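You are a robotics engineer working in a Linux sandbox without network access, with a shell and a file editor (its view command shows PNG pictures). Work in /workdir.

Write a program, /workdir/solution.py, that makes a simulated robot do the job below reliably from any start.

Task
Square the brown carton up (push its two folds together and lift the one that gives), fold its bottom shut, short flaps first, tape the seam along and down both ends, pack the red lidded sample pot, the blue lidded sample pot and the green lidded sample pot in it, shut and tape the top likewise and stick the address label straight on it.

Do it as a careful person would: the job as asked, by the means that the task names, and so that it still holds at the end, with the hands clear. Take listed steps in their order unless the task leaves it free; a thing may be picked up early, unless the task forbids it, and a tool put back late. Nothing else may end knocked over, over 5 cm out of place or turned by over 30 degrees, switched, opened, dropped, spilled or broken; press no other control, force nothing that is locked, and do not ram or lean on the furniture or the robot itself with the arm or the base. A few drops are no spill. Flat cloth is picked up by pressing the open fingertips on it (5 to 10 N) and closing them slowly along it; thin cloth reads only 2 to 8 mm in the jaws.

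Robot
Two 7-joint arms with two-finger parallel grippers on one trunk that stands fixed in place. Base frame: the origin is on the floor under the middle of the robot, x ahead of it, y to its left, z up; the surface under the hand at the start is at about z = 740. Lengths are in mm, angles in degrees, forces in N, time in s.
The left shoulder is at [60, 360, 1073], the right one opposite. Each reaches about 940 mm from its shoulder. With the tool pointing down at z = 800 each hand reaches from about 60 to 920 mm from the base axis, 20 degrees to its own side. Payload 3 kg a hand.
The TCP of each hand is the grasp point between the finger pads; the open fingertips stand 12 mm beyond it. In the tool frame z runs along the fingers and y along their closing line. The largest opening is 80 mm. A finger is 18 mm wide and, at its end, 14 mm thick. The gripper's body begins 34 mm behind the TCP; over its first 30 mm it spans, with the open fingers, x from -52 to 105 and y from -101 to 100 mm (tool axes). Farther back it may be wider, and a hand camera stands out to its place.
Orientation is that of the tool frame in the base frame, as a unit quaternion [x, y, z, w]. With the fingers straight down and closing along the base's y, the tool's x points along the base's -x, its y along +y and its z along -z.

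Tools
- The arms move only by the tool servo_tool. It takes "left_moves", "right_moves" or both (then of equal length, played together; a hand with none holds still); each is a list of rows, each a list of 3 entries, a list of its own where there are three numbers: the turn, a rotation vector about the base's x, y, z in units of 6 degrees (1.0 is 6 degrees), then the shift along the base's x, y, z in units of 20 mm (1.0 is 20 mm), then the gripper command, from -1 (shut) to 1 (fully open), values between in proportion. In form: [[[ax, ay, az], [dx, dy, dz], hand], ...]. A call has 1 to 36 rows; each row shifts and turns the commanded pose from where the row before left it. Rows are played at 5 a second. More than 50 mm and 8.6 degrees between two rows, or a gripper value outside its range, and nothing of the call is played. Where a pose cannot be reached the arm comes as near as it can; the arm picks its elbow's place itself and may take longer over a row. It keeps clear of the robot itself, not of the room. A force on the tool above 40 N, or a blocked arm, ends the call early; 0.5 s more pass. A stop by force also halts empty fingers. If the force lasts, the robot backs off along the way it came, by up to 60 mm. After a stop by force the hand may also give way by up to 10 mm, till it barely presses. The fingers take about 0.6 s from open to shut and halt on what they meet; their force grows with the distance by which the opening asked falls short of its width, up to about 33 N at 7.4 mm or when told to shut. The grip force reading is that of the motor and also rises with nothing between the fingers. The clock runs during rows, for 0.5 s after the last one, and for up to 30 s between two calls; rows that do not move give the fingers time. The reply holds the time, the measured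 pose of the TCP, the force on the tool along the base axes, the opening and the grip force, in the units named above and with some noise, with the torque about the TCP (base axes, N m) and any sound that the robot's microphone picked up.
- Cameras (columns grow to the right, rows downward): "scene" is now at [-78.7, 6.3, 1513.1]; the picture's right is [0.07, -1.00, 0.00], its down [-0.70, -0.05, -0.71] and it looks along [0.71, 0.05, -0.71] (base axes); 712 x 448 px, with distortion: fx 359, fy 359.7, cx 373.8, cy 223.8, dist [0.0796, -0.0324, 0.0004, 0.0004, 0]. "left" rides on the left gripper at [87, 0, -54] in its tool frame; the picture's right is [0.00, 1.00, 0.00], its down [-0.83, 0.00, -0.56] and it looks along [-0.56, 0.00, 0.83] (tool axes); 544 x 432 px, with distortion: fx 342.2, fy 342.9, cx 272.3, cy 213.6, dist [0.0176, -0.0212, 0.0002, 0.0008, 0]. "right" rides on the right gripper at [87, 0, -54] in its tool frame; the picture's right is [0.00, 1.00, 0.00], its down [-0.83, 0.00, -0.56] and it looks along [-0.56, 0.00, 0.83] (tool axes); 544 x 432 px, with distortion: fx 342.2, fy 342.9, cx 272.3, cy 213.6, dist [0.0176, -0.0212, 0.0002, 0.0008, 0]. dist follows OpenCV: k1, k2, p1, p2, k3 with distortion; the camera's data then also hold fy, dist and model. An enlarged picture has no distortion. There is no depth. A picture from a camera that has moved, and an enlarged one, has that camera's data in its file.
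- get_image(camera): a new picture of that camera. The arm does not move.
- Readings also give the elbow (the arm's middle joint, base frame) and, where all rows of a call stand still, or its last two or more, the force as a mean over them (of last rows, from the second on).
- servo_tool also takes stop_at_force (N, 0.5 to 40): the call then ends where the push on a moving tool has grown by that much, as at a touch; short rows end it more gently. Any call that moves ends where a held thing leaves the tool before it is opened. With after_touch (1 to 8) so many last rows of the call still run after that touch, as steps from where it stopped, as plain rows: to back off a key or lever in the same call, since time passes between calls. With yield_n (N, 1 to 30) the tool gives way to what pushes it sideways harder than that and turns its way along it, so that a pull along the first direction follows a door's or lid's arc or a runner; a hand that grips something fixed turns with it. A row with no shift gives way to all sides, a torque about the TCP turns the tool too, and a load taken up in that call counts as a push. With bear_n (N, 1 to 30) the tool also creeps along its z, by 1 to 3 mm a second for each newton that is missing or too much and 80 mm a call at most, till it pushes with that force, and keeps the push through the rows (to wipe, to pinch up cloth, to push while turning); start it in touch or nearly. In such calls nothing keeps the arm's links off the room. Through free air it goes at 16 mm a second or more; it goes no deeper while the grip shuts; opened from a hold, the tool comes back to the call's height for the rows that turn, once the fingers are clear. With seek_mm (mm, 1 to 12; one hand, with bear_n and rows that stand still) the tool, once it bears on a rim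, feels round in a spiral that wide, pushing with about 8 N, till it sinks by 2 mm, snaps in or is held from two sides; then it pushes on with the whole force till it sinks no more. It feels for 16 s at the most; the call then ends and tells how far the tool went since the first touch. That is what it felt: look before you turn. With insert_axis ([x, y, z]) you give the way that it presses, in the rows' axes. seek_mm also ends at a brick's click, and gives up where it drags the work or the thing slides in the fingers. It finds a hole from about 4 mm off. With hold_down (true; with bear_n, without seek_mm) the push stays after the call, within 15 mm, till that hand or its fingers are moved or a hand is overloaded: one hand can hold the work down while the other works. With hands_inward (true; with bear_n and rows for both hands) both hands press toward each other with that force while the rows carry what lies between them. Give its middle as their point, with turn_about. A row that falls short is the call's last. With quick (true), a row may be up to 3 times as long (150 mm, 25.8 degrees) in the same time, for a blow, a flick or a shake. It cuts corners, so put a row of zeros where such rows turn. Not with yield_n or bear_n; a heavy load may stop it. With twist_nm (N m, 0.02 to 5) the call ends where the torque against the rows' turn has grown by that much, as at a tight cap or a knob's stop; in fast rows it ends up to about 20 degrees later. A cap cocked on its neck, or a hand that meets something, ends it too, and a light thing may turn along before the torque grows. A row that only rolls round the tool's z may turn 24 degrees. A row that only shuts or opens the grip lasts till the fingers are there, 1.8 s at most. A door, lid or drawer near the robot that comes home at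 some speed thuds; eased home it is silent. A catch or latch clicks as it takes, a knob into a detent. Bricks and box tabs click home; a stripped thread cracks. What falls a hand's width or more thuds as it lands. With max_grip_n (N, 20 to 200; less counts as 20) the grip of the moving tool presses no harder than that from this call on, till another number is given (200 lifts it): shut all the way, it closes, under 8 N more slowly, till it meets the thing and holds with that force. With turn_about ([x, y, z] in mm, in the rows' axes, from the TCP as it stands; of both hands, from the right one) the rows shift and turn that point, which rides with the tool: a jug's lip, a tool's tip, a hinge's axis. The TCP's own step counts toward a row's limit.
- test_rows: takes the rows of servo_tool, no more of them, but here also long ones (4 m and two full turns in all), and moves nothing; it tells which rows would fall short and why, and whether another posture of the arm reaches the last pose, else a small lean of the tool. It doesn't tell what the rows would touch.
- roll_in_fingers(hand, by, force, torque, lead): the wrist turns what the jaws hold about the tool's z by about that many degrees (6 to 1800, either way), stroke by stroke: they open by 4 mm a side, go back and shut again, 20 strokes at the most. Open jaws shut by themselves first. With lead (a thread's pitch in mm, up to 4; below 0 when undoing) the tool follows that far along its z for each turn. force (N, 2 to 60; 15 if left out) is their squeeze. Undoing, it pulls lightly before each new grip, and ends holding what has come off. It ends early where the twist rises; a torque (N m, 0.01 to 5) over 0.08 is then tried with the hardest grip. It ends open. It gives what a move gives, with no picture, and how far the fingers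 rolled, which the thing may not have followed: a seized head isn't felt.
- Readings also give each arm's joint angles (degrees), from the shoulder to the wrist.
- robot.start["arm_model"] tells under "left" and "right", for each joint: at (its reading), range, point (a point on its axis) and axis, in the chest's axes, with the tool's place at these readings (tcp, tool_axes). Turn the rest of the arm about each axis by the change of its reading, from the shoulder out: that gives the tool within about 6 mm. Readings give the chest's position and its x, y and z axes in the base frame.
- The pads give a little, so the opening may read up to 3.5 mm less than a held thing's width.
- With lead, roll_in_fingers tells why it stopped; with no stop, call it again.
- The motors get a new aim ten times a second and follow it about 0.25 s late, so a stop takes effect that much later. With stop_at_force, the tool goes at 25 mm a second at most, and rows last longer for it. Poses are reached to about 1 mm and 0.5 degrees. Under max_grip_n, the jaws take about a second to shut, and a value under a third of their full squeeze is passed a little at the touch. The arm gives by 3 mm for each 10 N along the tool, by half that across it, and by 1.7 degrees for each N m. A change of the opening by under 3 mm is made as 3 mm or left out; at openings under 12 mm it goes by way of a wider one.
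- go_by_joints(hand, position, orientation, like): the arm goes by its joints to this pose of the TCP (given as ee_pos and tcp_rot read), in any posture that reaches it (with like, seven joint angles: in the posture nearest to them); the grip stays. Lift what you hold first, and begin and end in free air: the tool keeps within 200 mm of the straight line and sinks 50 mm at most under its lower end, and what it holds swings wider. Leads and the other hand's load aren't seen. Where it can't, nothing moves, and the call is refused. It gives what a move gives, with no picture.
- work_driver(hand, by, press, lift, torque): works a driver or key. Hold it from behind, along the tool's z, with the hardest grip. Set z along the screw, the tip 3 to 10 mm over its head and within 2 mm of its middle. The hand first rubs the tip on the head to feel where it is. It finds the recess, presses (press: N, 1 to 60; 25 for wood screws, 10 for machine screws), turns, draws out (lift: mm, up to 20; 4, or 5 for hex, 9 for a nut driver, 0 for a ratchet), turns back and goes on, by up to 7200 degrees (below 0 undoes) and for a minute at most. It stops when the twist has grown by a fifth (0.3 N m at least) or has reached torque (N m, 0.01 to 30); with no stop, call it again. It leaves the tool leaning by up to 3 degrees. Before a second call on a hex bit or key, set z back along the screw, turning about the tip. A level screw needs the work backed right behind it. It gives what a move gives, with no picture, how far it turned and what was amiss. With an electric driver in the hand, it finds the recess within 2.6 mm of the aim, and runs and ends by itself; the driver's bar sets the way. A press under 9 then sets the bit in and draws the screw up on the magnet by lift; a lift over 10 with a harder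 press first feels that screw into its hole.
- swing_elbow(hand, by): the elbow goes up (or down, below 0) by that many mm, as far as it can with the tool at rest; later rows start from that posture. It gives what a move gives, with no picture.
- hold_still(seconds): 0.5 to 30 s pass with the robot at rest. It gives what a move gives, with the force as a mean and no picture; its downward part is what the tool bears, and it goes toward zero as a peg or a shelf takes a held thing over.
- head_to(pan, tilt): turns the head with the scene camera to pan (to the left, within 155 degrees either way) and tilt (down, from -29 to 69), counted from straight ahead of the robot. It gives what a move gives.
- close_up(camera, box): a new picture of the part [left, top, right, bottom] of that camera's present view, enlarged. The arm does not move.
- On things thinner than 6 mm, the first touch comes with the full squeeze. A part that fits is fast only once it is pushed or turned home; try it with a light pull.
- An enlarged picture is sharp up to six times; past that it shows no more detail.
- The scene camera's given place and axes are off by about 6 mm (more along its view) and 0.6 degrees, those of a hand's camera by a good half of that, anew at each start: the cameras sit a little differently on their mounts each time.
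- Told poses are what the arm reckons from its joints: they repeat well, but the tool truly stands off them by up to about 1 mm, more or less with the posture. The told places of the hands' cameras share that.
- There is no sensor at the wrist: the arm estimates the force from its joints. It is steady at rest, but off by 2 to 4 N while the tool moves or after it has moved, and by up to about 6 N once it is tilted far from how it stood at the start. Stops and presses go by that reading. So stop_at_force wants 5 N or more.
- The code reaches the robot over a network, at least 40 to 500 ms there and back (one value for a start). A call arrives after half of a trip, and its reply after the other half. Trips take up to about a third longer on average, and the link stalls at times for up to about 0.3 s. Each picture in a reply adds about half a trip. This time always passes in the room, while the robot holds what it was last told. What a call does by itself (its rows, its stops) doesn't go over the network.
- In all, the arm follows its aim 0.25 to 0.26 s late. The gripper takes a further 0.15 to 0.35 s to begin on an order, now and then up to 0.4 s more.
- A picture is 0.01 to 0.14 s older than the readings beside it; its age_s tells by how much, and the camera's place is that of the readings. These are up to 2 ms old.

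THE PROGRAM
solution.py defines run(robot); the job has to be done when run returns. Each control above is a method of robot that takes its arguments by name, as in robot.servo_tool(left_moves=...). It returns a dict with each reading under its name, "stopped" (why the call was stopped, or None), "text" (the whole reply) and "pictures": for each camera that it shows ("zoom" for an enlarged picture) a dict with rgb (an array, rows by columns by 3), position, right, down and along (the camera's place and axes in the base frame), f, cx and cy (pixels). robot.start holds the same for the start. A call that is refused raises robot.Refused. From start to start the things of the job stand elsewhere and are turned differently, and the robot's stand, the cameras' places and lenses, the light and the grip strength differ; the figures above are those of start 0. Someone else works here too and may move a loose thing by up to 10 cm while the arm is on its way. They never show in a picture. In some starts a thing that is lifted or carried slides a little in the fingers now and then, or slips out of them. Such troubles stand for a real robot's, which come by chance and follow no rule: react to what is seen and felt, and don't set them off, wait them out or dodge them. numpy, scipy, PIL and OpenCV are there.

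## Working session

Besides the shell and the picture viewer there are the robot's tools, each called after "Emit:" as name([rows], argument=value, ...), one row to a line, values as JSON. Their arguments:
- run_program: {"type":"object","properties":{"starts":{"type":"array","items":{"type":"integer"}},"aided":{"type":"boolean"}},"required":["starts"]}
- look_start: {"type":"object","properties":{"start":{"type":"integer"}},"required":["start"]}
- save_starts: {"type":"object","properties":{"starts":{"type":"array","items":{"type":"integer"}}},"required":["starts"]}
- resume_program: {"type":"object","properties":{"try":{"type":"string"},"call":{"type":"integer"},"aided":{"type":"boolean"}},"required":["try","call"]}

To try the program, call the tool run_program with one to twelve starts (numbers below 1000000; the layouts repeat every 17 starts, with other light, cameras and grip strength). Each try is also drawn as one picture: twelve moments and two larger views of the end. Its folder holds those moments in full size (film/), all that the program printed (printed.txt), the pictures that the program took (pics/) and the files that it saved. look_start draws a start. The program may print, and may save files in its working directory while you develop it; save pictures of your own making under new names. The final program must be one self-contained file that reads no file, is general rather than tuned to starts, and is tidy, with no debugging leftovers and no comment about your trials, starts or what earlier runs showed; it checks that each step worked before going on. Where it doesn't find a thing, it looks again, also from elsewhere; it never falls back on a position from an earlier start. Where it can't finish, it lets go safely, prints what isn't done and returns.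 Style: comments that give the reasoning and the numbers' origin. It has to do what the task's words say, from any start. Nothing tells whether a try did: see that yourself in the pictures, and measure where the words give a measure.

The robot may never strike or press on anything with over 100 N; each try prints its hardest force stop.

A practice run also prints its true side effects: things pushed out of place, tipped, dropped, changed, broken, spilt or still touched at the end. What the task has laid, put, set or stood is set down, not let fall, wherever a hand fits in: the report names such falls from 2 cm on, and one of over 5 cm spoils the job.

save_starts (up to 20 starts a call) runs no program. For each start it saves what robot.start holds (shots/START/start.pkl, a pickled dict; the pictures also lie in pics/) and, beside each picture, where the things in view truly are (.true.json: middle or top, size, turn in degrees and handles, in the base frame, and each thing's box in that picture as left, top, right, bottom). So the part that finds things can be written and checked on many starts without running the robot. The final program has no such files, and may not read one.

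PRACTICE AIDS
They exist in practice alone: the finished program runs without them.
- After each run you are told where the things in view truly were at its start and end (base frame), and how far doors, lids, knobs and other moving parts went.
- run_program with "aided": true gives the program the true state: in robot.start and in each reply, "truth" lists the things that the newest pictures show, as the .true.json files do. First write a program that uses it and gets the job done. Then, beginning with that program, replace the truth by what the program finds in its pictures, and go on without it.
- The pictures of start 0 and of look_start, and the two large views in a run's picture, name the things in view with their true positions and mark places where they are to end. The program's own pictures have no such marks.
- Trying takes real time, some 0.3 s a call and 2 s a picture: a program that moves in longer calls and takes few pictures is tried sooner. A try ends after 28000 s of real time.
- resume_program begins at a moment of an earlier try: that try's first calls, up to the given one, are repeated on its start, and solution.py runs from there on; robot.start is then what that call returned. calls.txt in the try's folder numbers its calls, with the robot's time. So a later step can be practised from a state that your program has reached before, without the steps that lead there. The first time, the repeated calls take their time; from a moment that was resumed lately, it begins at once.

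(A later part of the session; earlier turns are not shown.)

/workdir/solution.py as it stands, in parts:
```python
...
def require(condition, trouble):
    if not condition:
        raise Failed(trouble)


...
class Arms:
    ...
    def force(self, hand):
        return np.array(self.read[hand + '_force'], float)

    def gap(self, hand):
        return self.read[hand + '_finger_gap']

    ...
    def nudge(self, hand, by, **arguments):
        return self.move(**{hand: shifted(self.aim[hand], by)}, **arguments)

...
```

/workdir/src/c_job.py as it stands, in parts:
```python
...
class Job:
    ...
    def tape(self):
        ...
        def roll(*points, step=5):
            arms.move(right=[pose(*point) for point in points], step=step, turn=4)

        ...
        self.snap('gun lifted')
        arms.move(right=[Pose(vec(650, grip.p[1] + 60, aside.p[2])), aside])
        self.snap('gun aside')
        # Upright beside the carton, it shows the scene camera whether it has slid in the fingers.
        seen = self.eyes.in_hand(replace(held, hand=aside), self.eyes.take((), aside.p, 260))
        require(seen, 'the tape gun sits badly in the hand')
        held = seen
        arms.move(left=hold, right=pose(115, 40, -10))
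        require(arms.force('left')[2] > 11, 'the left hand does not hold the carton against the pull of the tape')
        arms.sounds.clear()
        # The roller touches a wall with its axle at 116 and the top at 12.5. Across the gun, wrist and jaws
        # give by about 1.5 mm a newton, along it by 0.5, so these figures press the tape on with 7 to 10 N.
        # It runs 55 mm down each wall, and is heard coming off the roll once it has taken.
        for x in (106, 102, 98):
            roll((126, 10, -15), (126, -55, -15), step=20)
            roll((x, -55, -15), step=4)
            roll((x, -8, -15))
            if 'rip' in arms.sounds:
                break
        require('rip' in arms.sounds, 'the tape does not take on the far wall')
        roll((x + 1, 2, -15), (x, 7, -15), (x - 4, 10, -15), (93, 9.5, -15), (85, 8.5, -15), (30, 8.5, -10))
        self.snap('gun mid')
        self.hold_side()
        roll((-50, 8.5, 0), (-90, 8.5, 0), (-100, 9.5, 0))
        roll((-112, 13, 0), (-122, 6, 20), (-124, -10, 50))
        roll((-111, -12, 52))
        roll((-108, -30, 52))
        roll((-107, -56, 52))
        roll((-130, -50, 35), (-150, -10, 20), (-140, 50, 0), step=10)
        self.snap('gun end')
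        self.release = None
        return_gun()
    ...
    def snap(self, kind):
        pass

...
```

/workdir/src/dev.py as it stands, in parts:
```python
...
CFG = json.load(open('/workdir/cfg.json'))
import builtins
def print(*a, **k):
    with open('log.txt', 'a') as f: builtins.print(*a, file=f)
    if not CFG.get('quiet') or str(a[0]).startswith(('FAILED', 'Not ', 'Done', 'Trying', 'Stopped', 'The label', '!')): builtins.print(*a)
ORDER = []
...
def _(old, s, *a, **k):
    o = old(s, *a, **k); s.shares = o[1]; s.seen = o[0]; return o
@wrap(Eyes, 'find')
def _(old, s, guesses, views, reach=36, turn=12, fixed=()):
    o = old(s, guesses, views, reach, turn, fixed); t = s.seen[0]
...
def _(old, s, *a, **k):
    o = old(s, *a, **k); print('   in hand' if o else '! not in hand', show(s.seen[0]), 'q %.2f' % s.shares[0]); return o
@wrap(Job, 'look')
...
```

Emit:
run_program(starts=[0,3,5,6,10,11,12,13], aided=true)

```text
start 0: the program ran to its end; ended at 886 s after 368 calls; force stops 0; side effects: none; picture: runs/068_start0/film.png
truly, at the start (base frame, mm): brown carton middle [676.0, 52.0, 742.0], turned -86.0 degrees; red lidded sample pot middle [581.0, -239.0, 770.0], turned -89.0 degrees; brown carton inside top [626.0, 49.0, 813.0], turned -86.0 degrees; blue lidded sample pot middle [661.0, -238.0, 770.0], turned -89.0 degrees; green lidded sample pot middle [741.0, -236.0, 770.0], turned -89.0 degrees; address label middle [678.0, 265.0, 823.0], turned -79.0 degrees; brown carton left bottom flap middle [587.0, 77.0, 748.0], turned to 0.0 degrees (shut 90.0, open 0.0); brown carton front bottom flap middle [585.0, 46.0, 742.0], turned to 0.0 degrees (shut 90.0, open 0.0); brown carton left wall middle [674.0, 82.0, 748.0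], turned to 2.0 degrees (shut 90.0, open 0.0); red tape gun middle [701.0, -362.0, 777.0], turned 1.0 degrees; label feeder middle [711.0, 271.0, 785.0], turned -79.0 degrees; sample board middle [708.0, -322.0, 745.0], turned -89.0 degrees; label board middle [695.0, 268.0, 744.0], turned -79.0 degrees; brown carton left top flap middle [761.0, 88.0, 748.0], turned to 0.0 degrees (shut 90.0, open 0.0); brown carton front top flap middle [767.0, 59.0, 742.0], turned to 0.0 degrees (shut 90.0, open 0.0); brown carton back bottom flap middle [594.0, -93.0, 751.0], turned to 0.0 degrees (shut 90.0, open 0.0)
truly, at the end (base frame, mm): brown carton middle [660.0, -87.0, 797.0], turned 177.0 degrees; address label middle [659.0, 11.0, 855.0], turned -93.0 degrees; red tape gun middle [703.0, -358.0, 777.0], turned 1.0 degrees; label feeder middle [711.0, 271.0, 785.0], turned -79.0 degrees; sample board middle [708.0, -323.0, 744.0], turned -89.0 degrees; brown carton front top flap middle [661.0, -52.0, 853.0], turned to 90.2 degrees (shut 90.0, open 0.0); label board middle [695.0, 268.0, 744.0], turned -79.0 degrees; brown carton right top flap middle [594.0, -11.0, 849.0], turned to 89.9 degrees (shut 90.0, open 0.0); brown carton left top flap middle [726.0, -20.0, 849.0], turned to 89.9 degrees (shut 90.0, open 0.0); brown carton right wall middle [558.0, -11.0, 797.0], turned to 87.2 degrees (shut 90.0, open 0.0); brown carton back top flap middle [658.0, 21.0, 853.0], turned to 90.2 degrees (shut 90.0, open 0.0); brown carton back wall middle [660.0, 56.0, 797.0], turned to 92.8 degrees (shut 90.0, open 0.0)
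truly, parts that move: brown carton left bottom flap turns from 90 (shut) to 0 (open) degrees: 0 at the start, 0 to 172 on the way, 89.7 at the end; brown carton front bottom flap turns from 90 (shut) to 0 (open) degrees: 0 at the start, 0 to 90.4 on the way, 90 at the end; brown carton left wall turns from 90 (shut) to 0 (open) degrees: 2 at the start, 2 to 135 on the way, 87.2 at the end; brown carton left top flap turns from 90 (shut) to 0 (open) degrees: 0 at the start, -108.4 to 134.4 on the way, 89.9 at the end; brown carton front top flap turns from 90 (shut) to 0 (open) degrees: 0 at the start, -124.8 to 90.3 on the way, 90.2 at the end; brown carton back bottom flap turns from 90 (shut) to 0 (open) degrees: 0 at the start, 0 to 90.4 on the way, 90 at the end; brown carton right bottom flap turns from 90 (shut) to 0 (open) degrees: -0 at the start, -0 to 172 on the way, 89.7 at the end; brown carton right wall turns from 90 (shut) to 0 (open) degrees: 2 at the start, 2 to 135 on the way, 87.2 at the end
! gone green pot [ 742.5 -234.1 0. ] err [86.5 34.9 0. ] <<< q 0.01 d 1.7
The label lies 0 degrees off the line of the carton.
Done.

start 3: the program ran to its end; ended at 429 s after 213 calls; force stops 0; side effects: none; picture: runs/068_start3/film.png
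truly, at the start (base frame, mm): brown carton middle [703.0, 80.0, 742.0], turned -97.0 degrees; red lidded sample pot middle [573.0, -248.0, 769.0], turned -90.0 degrees; brown carton inside top [654.0, 86.0, 813.0], turned -97.0 degrees; blue lidded sample pot middle [653.0, -249.0, 769.0], turned -90.0 degrees; green lidded sample pot middle [733.0, -249.0, 769.0], turned -90.0 degrees; address label middle [633.0, 302.0, 823.0], turned -87.0 degrees; label feeder middle [666.0, 304.0, 785.0], turned -87.0 degrees; label board middle [650.0, 303.0, 744.0], turned -87.0 degrees; brown carton left bottom flap middle [620.0, 121.0, 748.0], turned to 0.0 degrees (shut 90.0, open 0.0); brown carton front bottom flap middle [612.0, 92.0, 742.0], turned to 0.0 degrees (shut 90.0, open 0.0); brown carton right bottom flap middle [594.0, -78.0, 744.0], turned to -0.0 degrees (shut 90.0, open 0.0); brown carton left wall middle [707.0, 110.0, 748.0], turned to 2.0 degrees (shut 90.0, open 0.0); brown carton back bottom flap middle [594.0, -47.0, 751.0], turned to 0.0 degrees (shut 90.0, open 0.0); red tape gun middle [691.0, -373.0, 777.0], turned 0.0 degrees; brown carton right wall middle [681.0, -89.0, 744.0], turned to 2.0 degrees (shut 90.0, open 0.0); sample board middle [698.0, -334.0, 744.0], turned -90.0 degrees
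truly, at the end (base frame, mm): red lidded sample pot middle [573.0, -248.0, 769.0], turned -90.0 degrees; blue lidded sample pot middle [653.0, -249.0, 769.0], turned -90.0 degrees; green lidded sample pot middle [733.0, -249.0, 769.0], turned -90.0 degrees; address label middle [633.0, 302.0, 823.0], turned -87.0 degrees; label feeder middle [666.0, 304.0, 785.0], turned -87.0 degrees; label board middle [650.0, 303.0, 744.0], turned -87.0 degrees; red tape gun middle [699.0, -378.0, 777.0], turned 0.0 degrees; sample board middle [698.0, -334.0, 744.0], turned -90.0 degrees
truly, parts that move: brown carton left bottom flap turns from 90 (shut) to 0 (open) degrees: 0 at the start, 0 to 172 on the way, 90.2 at the end; brown carton front bottom flap turns from 90 (shut) to 0 (open) degrees: 0 at the start, 0 to 90.3 on the way, 90.3 at the end; brown carton right bottom flap turns from 90 (shut) to 0 (open) degrees: -0 at the start, -0 to 172 on the way, 90 at the end; brown carton left wall turns from 90 (shut) to 0 (open) degrees: 2 at the start, 2 to 135 on the way, 87.2 at the end; brown carton back bottom flap turns from 90 (shut) to 0 (open) degrees: 0 at the start, 0 to 90.3 on the way, 90.3 at the end; brown carton right wall turns from 90 (shut) to 0 (open) degrees: 2 at the start, 2 to 135 on the way, 87.2 at the end; brown carton back wall turns from 90 (shut) to 0 (open) degrees: 178 at the start, 45 to 178 on the way, 92.8 at the end; brown carton right top flap turns from 90 (shut) to 0 (open) degrees: -0 at the start, -0 to -0 on the way, 0 at the end
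!   slid gun aside [0.6 1.6 0.5] y -1 21.8 FL [-0.8 -2.6 10.3] [605.0, -102.0, 866.0]
Trying again: the left hand does not hold the carton against the pull of the tape.
!  look attempt flaps [604.7 -19.7 -1.8 87.1 90. 90. 90. 90. ] err [-0.6 -0.2 0.2 -0.5 -0.1 -0.3 36.8 36.8] <<< q 0.32
!   slid gun aside [ 0.7  0.  -0.3] y -1 21.8 FL [-3.5 -1.7 15.5] [601.0, -92.0, 866.0]
!   slid gun mid [-7.4 -0.6  3.5] y -21 31.0 FL [-11.    0.5  17.6] [599.0, -91.0, 868.0]
!   heard 173 ('hold_side', 1307)  snap, thud
! not found look flaps [590.4 12.3 1.1 86.3 90. 90. 90. 90. ] q 0.14 best 0.19
! not found look flaps [756.2 106. -13.5 90.5 90. 90. 90. 90. ] q 0.05 best 0.18
solution.py:1578: RuntimeWarning: Mean of empty slice.
  m = np.concatenate([L, W]).mean((0, 1))
  ret = um.true_divide(
! not found look flaps [590.4 12.4 1.1 86.3 90. 90. 90. 90. ] err [nan nan 0. 0. 0. 0. 0. 0.] q 0.09 best 0.19
! not found look flaps [602.3 135.8 -3.1 85.5 90. 90. 90. 90. ] err [nan nan 0. 0. 0. 0. 0. 0.] q 0.08 best 0.15
! not found look flaps [621. -7.2 0.4 89.7 90. 90. 90. 90. ] err [nan nan 0. 0. 0. 0. 0. 0.] q 0.10 best 0.38
! not found look flaps [758. 102.3 -10.8 88.9 90. 90. 90. 90. ] err [nan nan 0. 0. 0. 0. 0. 0.] q 0.05 best 0.18
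Trying again: the carton is not to be seen.
! not found look flaps [590.4 12.9 0.8 86.4 90. 90. 90. 90. ] q 0.14 best 0.19
! not found look flaps [758.9 137.8 -15.1 90.9 90. 90. 90. 90. ] q 0.07 best 0.23
! not found look flaps [595.4 -58.8 -0.2 89.9 90. 90. 90. 90. ] err [nan nan 0. 0. 0. 0. 0. 0.] q 0.12 best 0.26
! not found look flaps [602.4 135.6 -2.1 85.3 90. 90. 90. 90. ] err [nan nan 0. 0. 0. 0. 0. 0.] q 0.08 best 0.15
! not found look flaps [620.6 -7.9 0.4 89.7 90. 90. 90. 90. ] err [nan nan 0. 0. 0. 0. 0. 0.] q 0.10 best 0.38
! not found look flaps [744.3 77.4 -29.5 90. 90. 90. 90. 90. ] err [nan nan 0. 0. 0. 0. 0. 0.] q 0.04 best 0.20
FAILED 5 (Failed('the carton is not to be seen'), [791, 1607, 1633, 833])

start 5: the program ran to its end; ended at 347 s after 168 calls; force stops 0; side effects: none; picture: runs/068_start5/film.png
truly, at the start (base frame, mm): brown carton middle [716.0, 56.0, 742.0], turned -89.0 degrees; red lidded sample pot middle [574.0, -235.0, 770.0], turned -88.0 degrees; brown carton inside top [667.0, 55.0, 813.0], turned -89.0 degrees; blue lidded sample pot middle [653.0, -232.0, 770.0], turned -88.0 degrees; green lidded sample pot middle [733.0, -229.0, 770.0], turned -88.0 degrees; address label middle [649.0, 270.0, 823.0], turned -73.0 degrees; label feeder middle [681.0, 279.0, 785.0], turned -73.0 degrees; brown carton left bottom flap middle [629.0, 84.0, 748.0], turned to 0.0 degrees (shut 90.0, open 0.0); label board middle [665.0, 275.0, 744.0], turned -73.0 degrees; brown carton front bottom flap middle [625.0, 54.0, 742.0], turned to 0.0 degrees (shut 90.0, open 0.0); brown carton left wall middle [716.0, 86.0, 748.0], turned to 2.0 degrees (shut 90.0, open 0.0); red tape gun middle [696.0, -355.0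, 777.0], turned 2.0 degrees; brown carton right bottom flap middle [631.0, -116.0, 744.0], turned to -0.0 degrees (shut 90.0, open 0.0); brown carton back bottom flap middle [627.0, -86.0, 751.0], turned to 0.0 degrees (shut 90.0, open 0.0); sample board middle [702.0, -315.0, 744.0], turned -88.0 degrees; brown carton left top flap middle [804.0, 87.0, 748.0], turned to 0.0 degrees (shut 90.0, open 0.0)
truly, at the end (base frame, mm): brown carton middle [406.0, 21.0, 54.0], turned -134.0 degrees; red lidded sample pot middle [574.0, -235.0, 769.0], turned -88.0 degrees; blue lidded sample pot middle [653.0, -232.0, 770.0], turned -88.0 degrees; green lidded sample pot middle [733.0, -229.0, 770.0], turned -88.0 degrees; address label middle [649.0, 270.0, 823.0], turned -73.0 degrees; label feeder middle [681.0, 279.0, 785.0], turned -73.0 degrees; label board middle [665.0, 275.0, 744.0], turned -73.0 degrees; red tape gun middle [702.0, -354.0, 777.0], turned 2.0 degrees; sample board middle [702.0, -315.0, 744.0], turned -88.0 degrees
truly, parts that move: brown carton left bottom flap turns from 90 (shut) to 0 (open) degrees: 0 at the start, 0 to 172 on the way, 90.4 at the end; brown carton front bottom flap turns from 90 (shut) to 0 (open) degrees: 0 at the start, -0.2 to 90.3 on the way, 90.3 at the end; brown carton left wall turns from 90 (shut) to 0 (open) degrees: 2 at the start, 2 to 135 on the way, 87.2 at the end; brown carton right bottom flap turns from 90 (shut) to 0 (open) degrees: -0 at the start, -0 to 172 on the way, 90.6 at the end; brown carton back bottom flap turns from 90 (shut) to 0 (open) degrees: 0 at the start, 0 to 90.3 on the way, 90.3 at the end; brown carton left top flap turns from 90 (shut) to 0 (open) degrees: 0 at the start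, 0 to 0 on the way, 0 at the end; brown carton right wall turns from 90 (shut) to 0 (open) degrees: 2 at the start, 2 to 135 on the way, 87.2 at the end; brown carton back wall turns from 90 (shut) to 0 (open) degrees: 178 at the start, 45 to 178 on the way, 92.8 at the end
!   slid gun mid [-4.5 -0.9  4.9] y -19 29.5 FL [-3.6  3.  16.3] [601.0, -89.0, 866.0]
!   heard 128 ('hold_side', 1307)  snap, thud
!   heard 129 ('hold_side', 1308)  thud
! not found look flaps [595.7 23.5 2.2 89.2 90. 90. 90. 90. ] q 0.16 best 0.30
! not found look flaps [739.4 122.8 2.7 92.8 90. 90. 90. 90. ] q 0.08 best 0.24
! not found look flaps [595.7 25. 3.4 88.5 90. 90. 90. 90. ] q 0.09 best 0.30
! not found look flaps [743.9 111.9 10.7 91.1 90. 90. 90. 90. ] q 0.07 best 0.23
! not found look flaps [621.5 -69.8 0.5 89.6 90. 90. 90. 90. ] q 0.09 best 0.33
! not found look flaps [762.3 36.5 5.9 92.2 90. 90. 90. 90. ] q 0.05 best 0.29
Trying again: the carton is not to be seen.
! not found look flaps [595.8 24.6 1.4 89.2 90. 90. 90. 90. ] q 0.16 best 0.29
! not found look flaps [740.2 123.4 3. 91.7 90. 90. 90. 90. ] q 0.08 best 0.27
! not found look flaps [595.9 24.8 1.4 89.2 90. 90. 90. 90. ] q 0.11 best 0.29
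! not found look flaps [761.8 36.4 5.9 92.7 90. 90. 90. 90. ] q 0.06 best 0.27
! not found look flaps [621.6 -32.4 0.2 89.8 90. 90. 90. 90. ] q 0.10 best 0.35
! not found look flaps [742.7 112.5 10.8 89.2 90. 90. 90. 90. ] q 0.06 best 0.22
FAILED 5 (Failed('the carton is not to be seen'), [791, 1607, 1633, 833])

start 6: the program ran to its end; ended at 92 s after 47 calls; force stops 1, the hardest at 40 N; side effects: none; picture: runs/068_start6/film.png
truly, at the start (base frame, mm): brown carton middle [690.0, 52.0, 742.0], turned -93.0 degrees; red lidded sample pot middle [574.0, -245.0, 770.0], turned -87.0 degrees; brown carton inside top [641.0, 54.0, 813.0], turned -93.0 degrees; blue lidded sample pot middle [654.0, -240.0, 770.0], turned -87.0 degrees; green lidded sample pot middle [734.0, -236.0, 770.0], turned -87.0 degrees; address label middle [723.0, 316.0, 823.0], turned -128.0 degrees; brown carton left bottom flap middle [605.0, 86.0, 748.0], turned to 0.0 degrees (shut 90.0, open 0.0); brown carton front bottom flap middle [599.0, 56.0, 742.0], turned to 0.0 degrees (shut 90.0, open 0.0); brown carton left wall middle [692.0, 82.0, 748.0], turned to 2.0 degrees (shut 90.0, open 0.0); label feeder middle [749.0, 296.0, 785.0], turned -128.0 degrees; red tape gun middle [699.0, -362.0, 777.0], turned 3.0 degrees; brown carton back bottom flap middle [593.0, -83.0, 751.0], turned to 0.0 degrees (shut 90.0, open 0.0); brown carton right bottom flap middle [595.0, -114.0, 744.0], turned to -0.0 degrees (shut 90.0, open 0.0); sample board middle [704.0, -322.0, 744.0], turned -87.0 degrees; brown carton right wall middle [682.0, -118.0, 744.0], turned to 2.0 degrees (shut 90.0, open 0.0); label board middle [737.0, 306.0, 744.0], turned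 -128.0 degrees
truly, at the end (base frame, mm): brown carton middle [571.0, 42.0, 742.0], turned -91.0 degrees; red lidded sample pot middle [575.0, -245.0, 770.0], turned -87.0 degrees; brown carton inside top [521.0, 43.0, 813.0], turned -91.0 degrees; blue lidded sample pot middle [654.0, -240.0, 770.0], turned -87.0 degrees; green lidded sample pot middle [734.0, -235.0, 770.0], turned -87.0 degrees; address label middle [723.0, 316.0, 823.0], turned -128.0 degrees; brown carton right bottom flap middle [480.0, -126.0, 750.0], turned to -0.2 degrees (shut 90.0, open 0.0); brown carton right wall middle [568.0, -128.0, 750.0], turned to 6.8 degrees (shut 90.0, open 0.0); brown carton back bottom flap middle [477.0, -95.0, 762.0], turned to 0.0 degrees (shut 90.0, open 0.0); brown carton back wall middle [568.0, -97.0, 762.0], turned to 173.2 degrees (shut 90.0, open 0.0); brown carton left bottom flap middle [484.0, 74.0, 754.0], turned to 0.0 degrees (shut 90.0, open 0.0); brown carton left wall middle [571.0, 73.0, 754.0], turned to 6.8 degrees (shut 90.0, open 0.0); brown carton right top flap middle [655.0, -129.0, 750.0], turned to 0.2 degrees (shut 90.0, open 0.0); brown carton front bottom flap middle [480.0, 44.0, 742.0], turned to 0.0 degrees (shut 90.0, open 0.0); brown carton back top flap middle [660.0, -98.0, 762.0], turned to 0.0 degrees (shut 90.0, open 0.0); brown carton left top flap middle [659.0, 71.0, 754.0], turned to -0.1 degrees (shut 90.0, open 0.0)
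truly, parts that move: brown carton left bottom flap turns from 90 (shut) to 0 (open) degrees: 0 at the start, 0 to 0 on the way, 0 at the end; brown carton front bottom flap turns from 90 (shut) to 0 (open) degrees: 0 at the start, 0 to 0.2 on the way, 0 at the end; brown carton left wall turns from 90 (shut) to 0 (open) degrees: 2 at the start, 2 to 31.1 on the way, 6.8 at the end; brown carton back bottom flap turns from 90 (shut) to 0 (open) degrees: 0 at the start, 0 to 0 on the way, 0 at the end; brown carton right bottom flap turns from 90 (shut) to 0 (open) degrees: -0 at the start, -0.2 to -0 on the way, -0.2 at the end; brown carton right wall turns from 90 (shut) to 0 (open) degrees: 2 at the start, 2 to 31.1 on the way, 6.8 at the end; brown carton back wall turns from 90 (shut) to 0 (open) degrees: 178 at the start, 148.9 to 178 on the way, 173.2 at the end; brown carton right top flap turns from 90 (shut) to 0 (open) degrees: -0 at the start, -0 to 0.2 on the way, 0.2 at the end
! STOP 32 ('sweep', 1003) stopped in row 24 (left hand): the force on the tool passed its limit at 40 N (the readings are from after the
Trying again: stopped in row 24 (left hand): the force on the tool passed its limit at 40 N (the readings are from after the stop); the commanded pose is now the measured one.
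! not found look side [570.9 41.8 -90.4 2. ] err [-0.1 -0.2 0.4 -4.8] <<< q 0.24 best 0.70
! not found look side [570.9 41.8 -90.4 2. ] err [-0.1 -0.2 0.4 -4.8] <<< q 0.24 best 0.70
! not found look side [570.9 42.3 -90.7 2. ] err [-0.1 0.3 0.1 -4.8] <<< q 0.21 best 0.72
! not found look side [570.9 42.3 -90.7 2. ] err [-0.1 0.3 0.1 -4.8] <<< q 0.21 best 0.72
! not found look side [570.9 42.6 -90.7 2. ] err [-0.1 0.6 0.2 -4.8] <<< q 0.19 best 0.71
! not found look side [570.9 42.6 -90.7 2. ] err [-0.1 0.6 0.2 -4.8] <<< q 0.19 best 0.71
FAILED 1 (Failed('the carton is not to be seen'), [791, 1607, 1633, 833])

start 10: the program ran to its end; ended at 329 s after 168 calls; force stops 0; side effects: none; picture: runs/068_start10/film.png
truly, at the start (base frame, mm): brown carton middle [675.0, 57.0, 742.0], turned -92.0 degrees; red lidded sample pot middle [587.0, -212.0, 770.0], turned -92.0 degrees; brown carton inside top [626.0, 59.0, 813.0], turned -92.0 degrees; blue lidded sample pot middle [667.0, -215.0, 770.0], turned -92.0 degrees; green lidded sample pot middle [746.0, -218.0, 770.0], turned -92.0 degrees; address label middle [757.0, 294.0, 823.0], turned -97.0 degrees; brown carton left bottom flap middle [589.0, 90.0, 748.0], turned to 0.0 degrees (shut 90.0, open 0.0); brown carton front bottom flap middle [584.0, 60.0, 742.0], turned to 0.0 degrees (shut 90.0, open 0.0); brown carton left wall middle [676.0, 87.0, 748.0], turned to 2.0 degrees (shut 90.0, open 0.0); brown carton right bottom flap middle [583.0, -110.0, 744.0], turned to -0.0 degrees (shut 90.0, open 0.0); brown carton back bottom flap middle [580.0, -80.0, 751.0], turned to 0.0 degrees (shut 90.0, open 0.0); red tape gun middle [700.0, -341.0, 777.0], turned -2.0 degrees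; brown carton left top flap middle [764.0, 85.0, 748.0], turned to 0.0 degrees (shut 90.0, open 0.0); sample board middle [708.0, -302.0, 744.0], turned -92.0 degrees; brown carton right wall middle [671.0, -113.0, 744.0], turned to 2.0 degrees (shut 90.0, open 0.0); brown carton back wall middle [672.0, -83.0, 751.0], turned to 178.0 degrees (shut 90.0, open 0.0)
truly, at the end (base frame, mm): brown carton middle [327.0, -61.0, 84.0], turned -151.0 degrees; red lidded sample pot middle [586.0, -212.0, 770.0], turned -93.0 degrees; blue lidded sample pot middle [666.0, -216.0, 770.0], turned -93.0 degrees; green lidded sample pot middle [744.0, -220.0, 770.0], turned -93.0 degrees; address label middle [757.0, 294.0, 823.0], turned -97.0 degrees; red tape gun middle [706.0, -341.0, 777.0], turned -3.0 degrees; sample board middle [707.0, -303.0, 744.0], turned -93.0 degrees; label feeder middle [790.0, 290.0, 785.0], turned -97.0 degrees
truly, parts that move: brown carton left bottom flap turns from 90 (shut) to 0 (open) degrees: 0 at the start, 0 to 172 on the way, 90.7 at the end; brown carton front bottom flap turns from 90 (shut) to 0 (open) degrees: 0 at the start, -0.4 to 90.4 on the way, 90.3 at the end; brown carton left wall turns from 90 (shut) to 0 (open) degrees: 2 at the start, 2 to 135 on the way, 87.2 at the end; brown carton right bottom flap turns from 90 (shut) to 0 (open) degrees: -0 at the start, -0 to 172 on the way, 90.4 at the end; brown carton back bottom flap turns from 90 (shut) to 0 (open) degrees: 0 at the start, 0 to 90.3 on the way, 90.3 at the end; brown carton left top flap turns from 90 (shut) to 0 (open) degrees: 0 at the start, 0 to 0 on the way, 0 at the end; brown carton right wall turns from 90 (shut) to 0 (open) degrees: 2 at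 the start, 2 to 135 on the way, 87.2 at the end; brown carton back wall turns from 90 (shut) to 0 (open) degrees: 178 at the start, 45 to 178 on the way, 92.8 at the end
!   slid gun mid [-7.9 -0.4  5.2] y -21 31.7 FL [-10.8   2.7  15.8] [597.0, -69.0, 867.0]
!   heard 128 ('hold_side', 1307)  rip, snap, thud
! not found look flaps [595.4 -31.7 0.6 89.3 90. 90. 90. 90. ] q 0.11 best 0.21
! not found look flaps [764.4 75.1 -34.6 83.2 90. 90. 90. 90. ] q 0.04 best 0.16
solution.py:1578: RuntimeWarning: Mean of empty slice.
  m = np.concatenate([L, W]).mean((0, 1))
  ret = um.true_divide(
! not found look flaps [597.9 41.7 4. 87. 90. 90. 90. 90. ] err [nan nan 0. 0. 0. 0. 0. 0.] q 0.09 best 0.18
! not found look flaps [601.7 122.9 -0.8 86.7 90. 90. 90. 90. ] err [nan nan 0. 0. 0. 0. 0. 0.] q 0.10 best 0.24
! not found look flaps [622.1 -25.1 0.8 89.1 90. 90. 90. 90. ] err [nan nan 0. 0. 0. 0. 0. 0.] q 0.09 best 0.29
! not found look flaps [744.2 127.5 -10. 87. 90. 90. 90. 90. ] err [nan nan 0. 0. 0. 0. 0. 0.] q 0.05 best 0.20
Trying again: the carton is not to be seen.
! not found look flaps [597.6 37.9 1.3 89.4 90. 90. 90. 90. ] q 0.15 best 0.20
! not found look flaps [738.6 125.9 -10.8 89.2 90. 90. 90. 90. ] q 0.07 best 0.23
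! not found look flaps [597.9 42.2 3.4 87.4 90. 90. 90. 90. ] err [nan nan 0. 0. 0. 0. 0. 0.] q 0.10 best 0.20
! not found look flaps [602. 123.6 -0.8 86.4 90. 90. 90. 90. ] err [nan nan 0. 0. 0. 0. 0. 0.] q 0.10 best 0.24
! not found look flaps [623. 50.1 0.3 89.9 90. 90. 90. 90. ] err [nan nan 0. 0. 0. 0. 0. 0.] q 0.09 best 0.28
! not found look flaps [739.1 128.3 -9.5 85.2 90. 90. 90. 90. ] err [nan nan 0. 0. 0. 0. 0. 0.] q 0.06 best 0.22
FAILED 5 (Failed('the carton is not to be seen'), [791, 1607, 1633, 833])

start 11: the program ran to its end; ended at 790 s after 369 calls; force stops 0; side effects: none; picture: runs/068_start11/film.png
truly, at the start (base frame, mm): brown carton middle [705.0, 62.0, 742.0], turned -96.0 degrees; red lidded sample pot middle [589.0, -216.0, 770.0], turned -93.0 degrees; brown carton inside top [656.0, 66.0, 813.0], turned -96.0 degrees; blue lidded sample pot middle [669.0, -221.0, 770.0], turned -93.0 degrees; green lidded sample pot middle [749.0, -225.0, 770.0], turned -93.0 degrees; address label middle [675.0, 279.0, 823.0], turned -78.0 degrees; brown carton left bottom flap middle [621.0, 100.0, 748.0], turned to 0.0 degrees (shut 90.0, open 0.0); brown carton front bottom flap middle [614.0, 70.0, 742.0], turned to 0.0 degrees (shut 90.0, open 0.0); brown carton left wall middle [708.0, 92.0, 748.0], turned to 2.0 degrees (shut 90.0, open 0.0); label feeder middle [707.0, 286.0, 785.0], turned -78.0 degrees; red tape gun middle [700.0, -347.0, 777.0], turned -3.0 degrees; label board middle [691.0, 282.0, 744.0], turned -78.0 degrees; brown carton back bottom flap middle [601.0, -69.0, 751.0], turned to 0.0 degrees (shut 90.0, open 0.0); sample board middle [709.0, -308.0, 744.0], turned -93.0 degrees; brown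 carton right bottom flap middle [602.0, -99.0, 744.0], turned to -0.0 degrees (shut 90.0, open 0.0); brown carton right wall middle [689.0, -108.0, 744.0], turned to 2.0 degrees (shut 90.0, open 0.0)
truly, at the end (base frame, mm): brown carton middle [650.0, -66.0, 797.0], turned 175.0 degrees; address label middle [653.0, 35.0, 855.0], turned -95.0 degrees; label feeder middle [707.0, 286.0, 785.0], turned -78.0 degrees; red tape gun middle [698.0, -345.0, 777.0], turned -3.0 degrees; sample board middle [709.0, -308.0, 744.0], turned -93.0 degrees; label board middle [691.0, 282.0, 744.0], turned -78.0 degrees; brown carton front top flap middle [653.0, -30.0, 853.0], turned to 90.2 degrees (shut 90.0, open 0.0); brown carton right top flap middle [587.0, 14.0, 849.0], turned to 89.9 degrees (shut 90.0, open 0.0); brown carton back top flap middle [653.0, 42.0, 853.0], turned to 90.2 degrees (shut 90.0, open 0.0); brown carton back wall middle [657.0, 78.0, 797.0], turned to 92.7 degrees (shut 90.0, open 0.0); brown carton left top flap middle [719.0, -2.0, 849.0], turned to 89.9 degrees (shut 90.0, open 0.0); brown carton right wall middle [552.0, 16.0, 797.0], turned to 87.3 degrees (shut 90.0, open 0.0)
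truly, parts that move: brown carton left bottom flap turns from 90 (shut) to 0 (open) degrees: 0 at the start, 0 to 172 on the way, 89.7 at the end; brown carton front bottom flap turns from 90 (shut) to 0 (open) degrees: 0 at the start, -0.1 to 90.4 on the way, 90 at the end; brown carton left wall turns from 90 (shut) to 0 (open) degrees: 2 at the start, 2 to 135 on the way, 87.3 at the end; brown carton back bottom flap turns from 90 (shut) to 0 (open) degrees: 0 at the start, 0 to 90.4 on the way, 90 at the end; brown carton right bottom flap turns from 90 (shut) to 0 (open) degrees: -0 at the start, -0 to 172 on the way, 89.7 at the end; brown carton right wall turns from 90 (shut) to 0 (open) degrees: 2 at the start, 2 to 135 on the way, 87.3 at the end; brown carton back wall turns from 90 (shut) to 0 (open) degrees: 178 at the start, 45 to 178 on the way, 92.7 at the end; brown carton right top flap turns from 90 (shut) to 0 (open) degrees: -0 at the start, -108.4 to 137.1 on the way, 89.9 at the end
!  look turn_over end [650.5 1.5 -2. 89.6] err [-0.5 -4.5 -0.3 -0.4] <<< q 0.41
! STOP 222 ('pick', 878) stopped in row 5 (right hand): the held thing left the tool; the commanded pose is now the measured one
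Trying again: the green pot is not in the hand.
The label lies 0 degrees off the line of the carton.
Done.

start 12: the program ran to its end; ended at 709 s after 337 calls; force stops 0; side effects: wc red on the floor; wc blue on the floor; wc green on the floor; picture: runs/068_start12/film.png
truly, at the start (base frame, mm): brown carton middle [693.0, 78.0, 742.0], turned -85.0 degrees; red lidded sample pot middle [580.0, -227.0, 770.0], turned -88.0 degrees; brown carton inside top [643.0, 73.0, 813.0], turned -85.0 degrees; blue lidded sample pot middle [660.0, -224.0, 770.0], turned -88.0 degrees; green lidded sample pot middle [739.0, -222.0, 770.0], turned -88.0 degrees; address label middle [728.0, 318.0, 823.0], turned -111.0 degrees; brown carton right bottom flap middle [621.0, -99.0, 744.0], turned to -0.0 degrees (shut 90.0, open 0.0); brown carton back bottom flap middle [614.0, -70.0, 751.0], turned to 0.0 degrees (shut 90.0, open 0.0); brown carton left bottom flap middle [603.0, 100.0, 748.0], turned to 0.0 degrees (shut 90.0, open 0.0); brown carton front bottom flap middle [602.0, 70.0, 742.0], turned to 0.0 degrees (shut 90.0, open 0.0); red tape gun middle [701.0, -348.0, 777.0], turned 2.0 degrees; sample board middle [708.0, -308.0, 744.0], turned -88.0 degrees; label feeder middle [758.0, 306.0, 785.0], turned -111.0 degrees; brown carton back wall middle [705.0, -62.0, 751.0], turned to 178.0 degrees (shut 90.0, open 0.0); brown carton left wall middle [690.0, 108.0, 748.0], turned to 2.0 degrees (shut 90.0, open 0.0); label board middle [743.0, 312.0, 744.0], turned -111.0 degrees
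truly, at the end (base frame, mm): address label middle [728.0, 318.0, 823.0], turned -111.0 degrees; label feeder middle [758.0, 306.0, 785.0], turned -111.0 degrees; red tape gun middle [709.0, -347.0, 777.0], turned 2.0 degrees; sample board middle [708.0, -308.0, 744.0], turned -88.0 degrees; label board middle [743.0, 312.0, 744.0], turned -111.0 degrees
truly, parts that move: brown carton right bottom flap turns from 90 (shut) to 0 (open) degrees: -0 at the start, -0 to 172 on the way, 89.7 at the end; brown carton back bottom flap turns from 90 (shut) to 0 (open) degrees: 0 at the start, 0 to 90.4 on the way, 90.1 at the end; brown carton left bottom flap turns from 90 (shut) to 0 (open) degrees: 0 at the start, 0 to 172 on the way, 89.7 at the end; brown carton front bottom flap turns from 90 (shut) to 0 (open) degrees: 0 at the start, -0.1 to 90.4 on the way, 90 at the end; brown carton back wall turns from 90 (shut) to 0 (open) degrees: 178 at the start, 45 to 178 on the way, 92.8 at the end; brown carton left wall turns from 90 (shut) to 0 (open) degrees: 2 at the start, 2 to 135 on the way, 87.2 at the end; brown carton right wall turns from 90 (shut) to 0 (open) degrees: 2 at the start, 2 to 135 on the way, 87.2 at the end; brown carton left top flap turns from 90 (shut) to 0 (open) degrees: 0 at the start, -106.3 to 133.7 on the way, 90 at the end
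!   slid gun mid [-6.3  0.1  7.5] y -21 31.0 FL [-8.2  3.  19.8] [600.0, -79.0, 799.0]
!   heard 296 ('hold_side', 1307)  snap, thud, thud, thud
!   slid gun end [-7.5 -1.   3.6] y 0 22.0 FL [ 0.3  2.1 -0.4] [268.0, -6.0, 97.0]
! not found look bottom [592.9 -13. -0. 90.5 90. 90. 90. 90. ] q 0.14 best 0.24
! not found look bottom [732.2 129.2 -24.1 90.8 90. 90. 90. 90. ] q 0.05 best 0.20
solution.py:1578: RuntimeWarning: Mean of empty slice.
  m = np.concatenate([L, W]).mean((0, 1))
  ret = um.true_divide(
! not found look bottom [603.7 -11.3 1. 89.4 90. 90. 90. 90. ] err [nan nan 0. 0. 0. 0. 0. 0.] q 0.12 best 0.26
! not found look bottom [603.6 56.5 -1.2 90.5 90. 90. 90. 90. ] err [nan nan 0. 0. 0. 0. 0. 0.] q 0.09 best 0.24
! not found look bottom [603.7 -11.2 1. 89.5 90. 90. 90. 90. ] err [nan nan 0. 0. 0. 0. 0. 0.] q 0.09 best 0.26
! not found look bottom [593.8 31.6 -2.8 92.5 90. 90. 90. 90. ] err [nan nan 0. 0. 0. 0. 0. 0.] q 0.08 best 0.15
Trying again: the carton is not to be seen.
! not found look bottom [593.3 -13.4 -0.6 91.2 90. 90. 90. 90. ] q 0.14 best 0.23
! not found look bottom [755.4 108. 0. 94.5 90. 90. 90. 90. ] q 0.05 best 0.27
! not found look bottom [597.2 -11.7 1.5 94. 90. 90. 90. 90. ] err [nan nan 0. 0. 0. 0. 0. 0.] q 0.11 best 0.25
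! not found look bottom [736.6 119.4 -19.6 94.4 90. 90. 90. 90. ] err [nan nan 0. 0. 0. 0. 0. 0.] q 0.05 best 0.20
! not found look bottom [612. -11.7 1.5 96.9 90. 90. 90. 90. ] err [nan nan 0. 0. 0. 0. 0. 0.] q 0.09 best 0.20
! not found look bottom [739.9 117.3 -18.2 94.6 90. 90. 90. 90. ] err [nan nan 0. 0. 0. 0. 0. 0.] q 0.04 best 0.19
FAILED 10 (Failed('the carton is not to be seen'), [791, 1607, 1633, 833])

start 13: the program ran to its end; ended at 342 s after 168 calls; force stops 0; side effects: none; picture: runs/068_start13/film.png
truly, at the start (base frame, mm): brown carton middle [675.0, 62.0, 742.0], turned -95.0 degrees; red lidded sample pot middle [572.0, -240.0, 770.0], turned -89.0 degrees; brown carton inside top [625.0, 66.0, 813.0], turned -95.0 degrees; blue lidded sample pot middle [652.0, -238.0, 770.0], turned -89.0 degrees; green lidded sample pot middle [732.0, -237.0, 770.0], turned -89.0 degrees; address label middle [715.0, 286.0, 823.0], turned -66.0 degrees; brown carton left bottom flap middle [590.0, 99.0, 748.0], turned to 0.0 degrees (shut 90.0, open 0.0); brown carton front bottom flap middle [584.0, 69.0, 742.0], turned to 0.0 degrees (shut 90.0, open 0.0); brown carton left wall middle [677.0, 92.0, 748.0], turned to 2.0 degrees (shut 90.0, open 0.0); label feeder middle [745.0, 300.0, 785.0], turned -66.0 degrees; brown carton back bottom flap middle [572.0, -70.0, 751.0], turned to 0.0 degrees (shut 90.0, open 0.0); brown carton left top flap middle [764.0, 85.0, 748.0], turned to 0.0 degrees (shut 90.0, open 0.0); label board middle [730.0, 293.0, 744.0], turned -66.0 degrees; brown carton front top flap middle [766.0, 55.0, 742.0], turned to 0.0 degrees (shut 90.0, open 0.0); brown carton back wall middle [663.0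, -77.0, 751.0], turned to 178.0 degrees (shut 90.0, open 0.0); brown carton right bottom flap middle [574.0, -100.0, 744.0], turned to -0.0 degrees (shut 90.0, open 0.0)
truly, at the end (base frame, mm): brown carton middle [353.0, -25.0, 81.0], turned -144.0 degrees; red lidded sample pot middle [571.0, -240.0, 770.0], turned -89.0 degrees; blue lidded sample pot middle [651.0, -239.0, 770.0], turned -89.0 degrees; green lidded sample pot middle [729.0, -238.0, 770.0], turned -89.0 degrees; address label middle [715.0, 286.0, 823.0], turned -66.0 degrees; label feeder middle [745.0, 300.0, 785.0], turned -66.0 degrees; red tape gun middle [696.0, -366.0, 777.0], turned 1.0 degrees; sample board middle [698.0, -323.0, 744.0], turned -89.0 degrees
truly, parts that move: brown carton left bottom flap turns from 90 (shut) to 0 (open) degrees: 0 at the start, 0 to 172 on the way, 90.6 at the end; brown carton front bottom flap turns from 90 (shut) to 0 (open) degrees: 0 at the start, -0.3 to 90.4 on the way, 90.3 at the end; brown carton left wall turns from 90 (shut) to 0 (open) degrees: 2 at the start, 2 to 135 on the way, 87.3 at the end; brown carton back bottom flap turns from 90 (shut) to 0 (open) degrees: 0 at the start, 0 to 90.4 on the way, 90.4 at the end; brown carton left top flap turns from 90 (shut) to 0 (open) degrees: 0 at the start, 0 to 0 on the way, 0 at the end; brown carton front top flap turns from 90 (shut) to 0 (open) degrees: 0 at the start, 0 to 1 on the way, 0.2 at the end; brown carton back wall turns from 90 (shut) to 0 (open) degrees: 178 at the start, 45 to 178 on the way, 92.7 at the end; brown carton right bottom flap turns from 90 (shut) to 0 (open) degrees: -0 at the start, -0 to 172 on the way, 90.6 at the end
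!   slid gun mid [-4.2 -0.9  3.8] y -18 29.2 FL [-5.2  2.  13.4] [603.0, -90.0, 866.0]
!   heard 129 ('hold_side', 1308)  thud
! not found look flaps [595.5 20.1 1.2 88.5 90. 90. 90. 90. ] q 0.14 best 0.18
! not found look flaps [597.3 115.5 -1.9 90.1 90. 90. 90. 90. ] q 0.11 best 0.23
solution.py:1578: RuntimeWarning: Mean of empty slice.
  m = np.concatenate([L, W]).mean((0, 1))
  ret = um.true_divide(
! not found look flaps [595.6 20.6 2.1 87.9 90. 90. 90. 90. ] err [nan nan 0. 0. 0. 0. 0. 0.] q 0.09 best 0.17
! not found look flaps [600.8 116.5 1.5 86.1 90. 90. 90. 90. ] err [nan nan 0. 0. 0. 0. 0. 0.] q 0.07 best 0.21
! not found look flaps [623.4 -51.2 0.3 89.3 90. 90. 90. 90. ] err [nan nan 0. 0. 0. 0. 0. 0.] q 0.08 best 0.24
! not found look flaps [599.6 114.3 16.4 88.5 90. 90. 90. 90. ] err [nan nan 0. 0. 0. 0. 0. 0.] q 0.07 best 0.18
Trying again: the carton is not to be seen.
! not found look flaps [595.8 21. 1.1 88.6 90. 90. 90. 90. ] q 0.15 best 0.18
! not found look flaps [598. 115.1 -0.8 89.1 90. 90. 90. 90. ] q 0.11 best 0.24
! not found look flaps [595.8 21.9 2.2 87.6 90. 90. 90. 90. ] err [nan nan 0. 0. 0. 0. 0. 0.] q 0.10 best 0.18
! not found look flaps [598.7 111.4 3.2 87.3 90. 90. 90. 90. ] err [nan nan 0. 0. 0. 0. 0. 0.] q 0.08 best 0.19
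! not found look flaps [623.1 -50.3 0.1 89.5 90. 90. 90. 90. ] err [nan nan 0. 0. 0. 0. 0. 0.] q 0.09 best 0.25
! not found look flaps [612.6 132.3 10.5 85.5 90. 90. 90. 90. ] err [nan nan 0. 0. 0. 0. 0. 0.] q 0.07 best 0.23
FAILED 5 (Failed('the carton is not to be seen'), [791, 1607, 1633, 833])
```

```bash
cd /workdir; python3 - <<'P'
p='src/c_job.py'; s=open(p).read()
a=s.index("        roll((x + 1, 2, -15), (x, 7, -15)"); b=s.index("        self.snap('gun mid')")
s=s[:a]+'''        # The roller runs ahead of the hand, so it digs in behind the edge unless it is lifted well over it.
        # Caught there, it pries the jaws open.
        for z in (18, 25, 32):
            roll((x + 2, 2, -15), (111, z - 4, -15), (108, z, -15), (96, z - 2, -15), (90, 9, -15), (75, 9, -15))
            if arms.gap('right') < 24:
                break
        require(arms.gap('right') < 24, 'the tape gun is caught at the far edge')
        roll((30, 9, -10))
'''+s[b:]
s=s.replace("roll((-50, 8.5, 0), (-90, 8.5, 0), (-100, 9.5, 0))","roll((-50, 9, 0), (-90, 9, 0), (-100, 10, 0))")
s=s.replace("""        require(arms.force('left')[2] > 11, 'the left hand does not hold the carton against the pull of the tape')
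""","""        arms.nudge('left', -np.clip((16 - arms.force('left')[2]) / 2.1, 0, 4) * Z)
        require(arms.force('left')[2] > 10, 'the left hand does not hold the carton against the pull of the tape')
""")
open(p,'w').write(s)
p='src/dev.py'; s=open(p).read()
s=s.replace("""    if not CFG.get('quiet') or str(a[0])""","""    SAID[str(a[0])] = SAID.get(str(a[0]), 0) + 1
    if CFG.get('quiet') and SAID[str(a[0])] > 3: return
    if not CFG.get('quiet') or str(a[0])""")
s=s.replace("import builtins\n","import builtins, warnings\nwarnings.simplefilter('ignore'); SAID = {}\n")
s=s.replace("    o = old(s, *a, **k); print('   in hand'","    o = old(s, *a, **k)\n    if o and isinstance(o.thing, Gun): o = replace(o, x=o.x + CFG.get('gunx', 0))\n    print('   in hand'")
open(p,'w').write(s)
P
grep -n "for x in (106" solution.py;  ./mk stop=6 gunx=3 trace=3 l0=1370 l1=1379 from 68:10 5; sed -n 1370,1379p solution.py
```

```text
1363:        for x in (106, 102, 98):
resume 068_start10 call 88
        require('rip' in arms.sounds, 'the tape does not take on the far wall')
        # The roller runs ahead of the hand, so it digs in behind the edge unless it is lifted well over it.
        # Caught there, it pries the jaws open.
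        for z in (18, 25, 32):
            roll((x + 2, 2, -15), (111, z - 4, -15), (108, z, -15), (96, z - 2, -15), (90, 9, -15), (75, 9, -15))
            if arms.gap('right') < 24:
                break
        require(arms.gap('right') < 24, 'the tape gun is caught at the far edge')
        roll((30, 9, -10))
        self.snap('gun mid')
```

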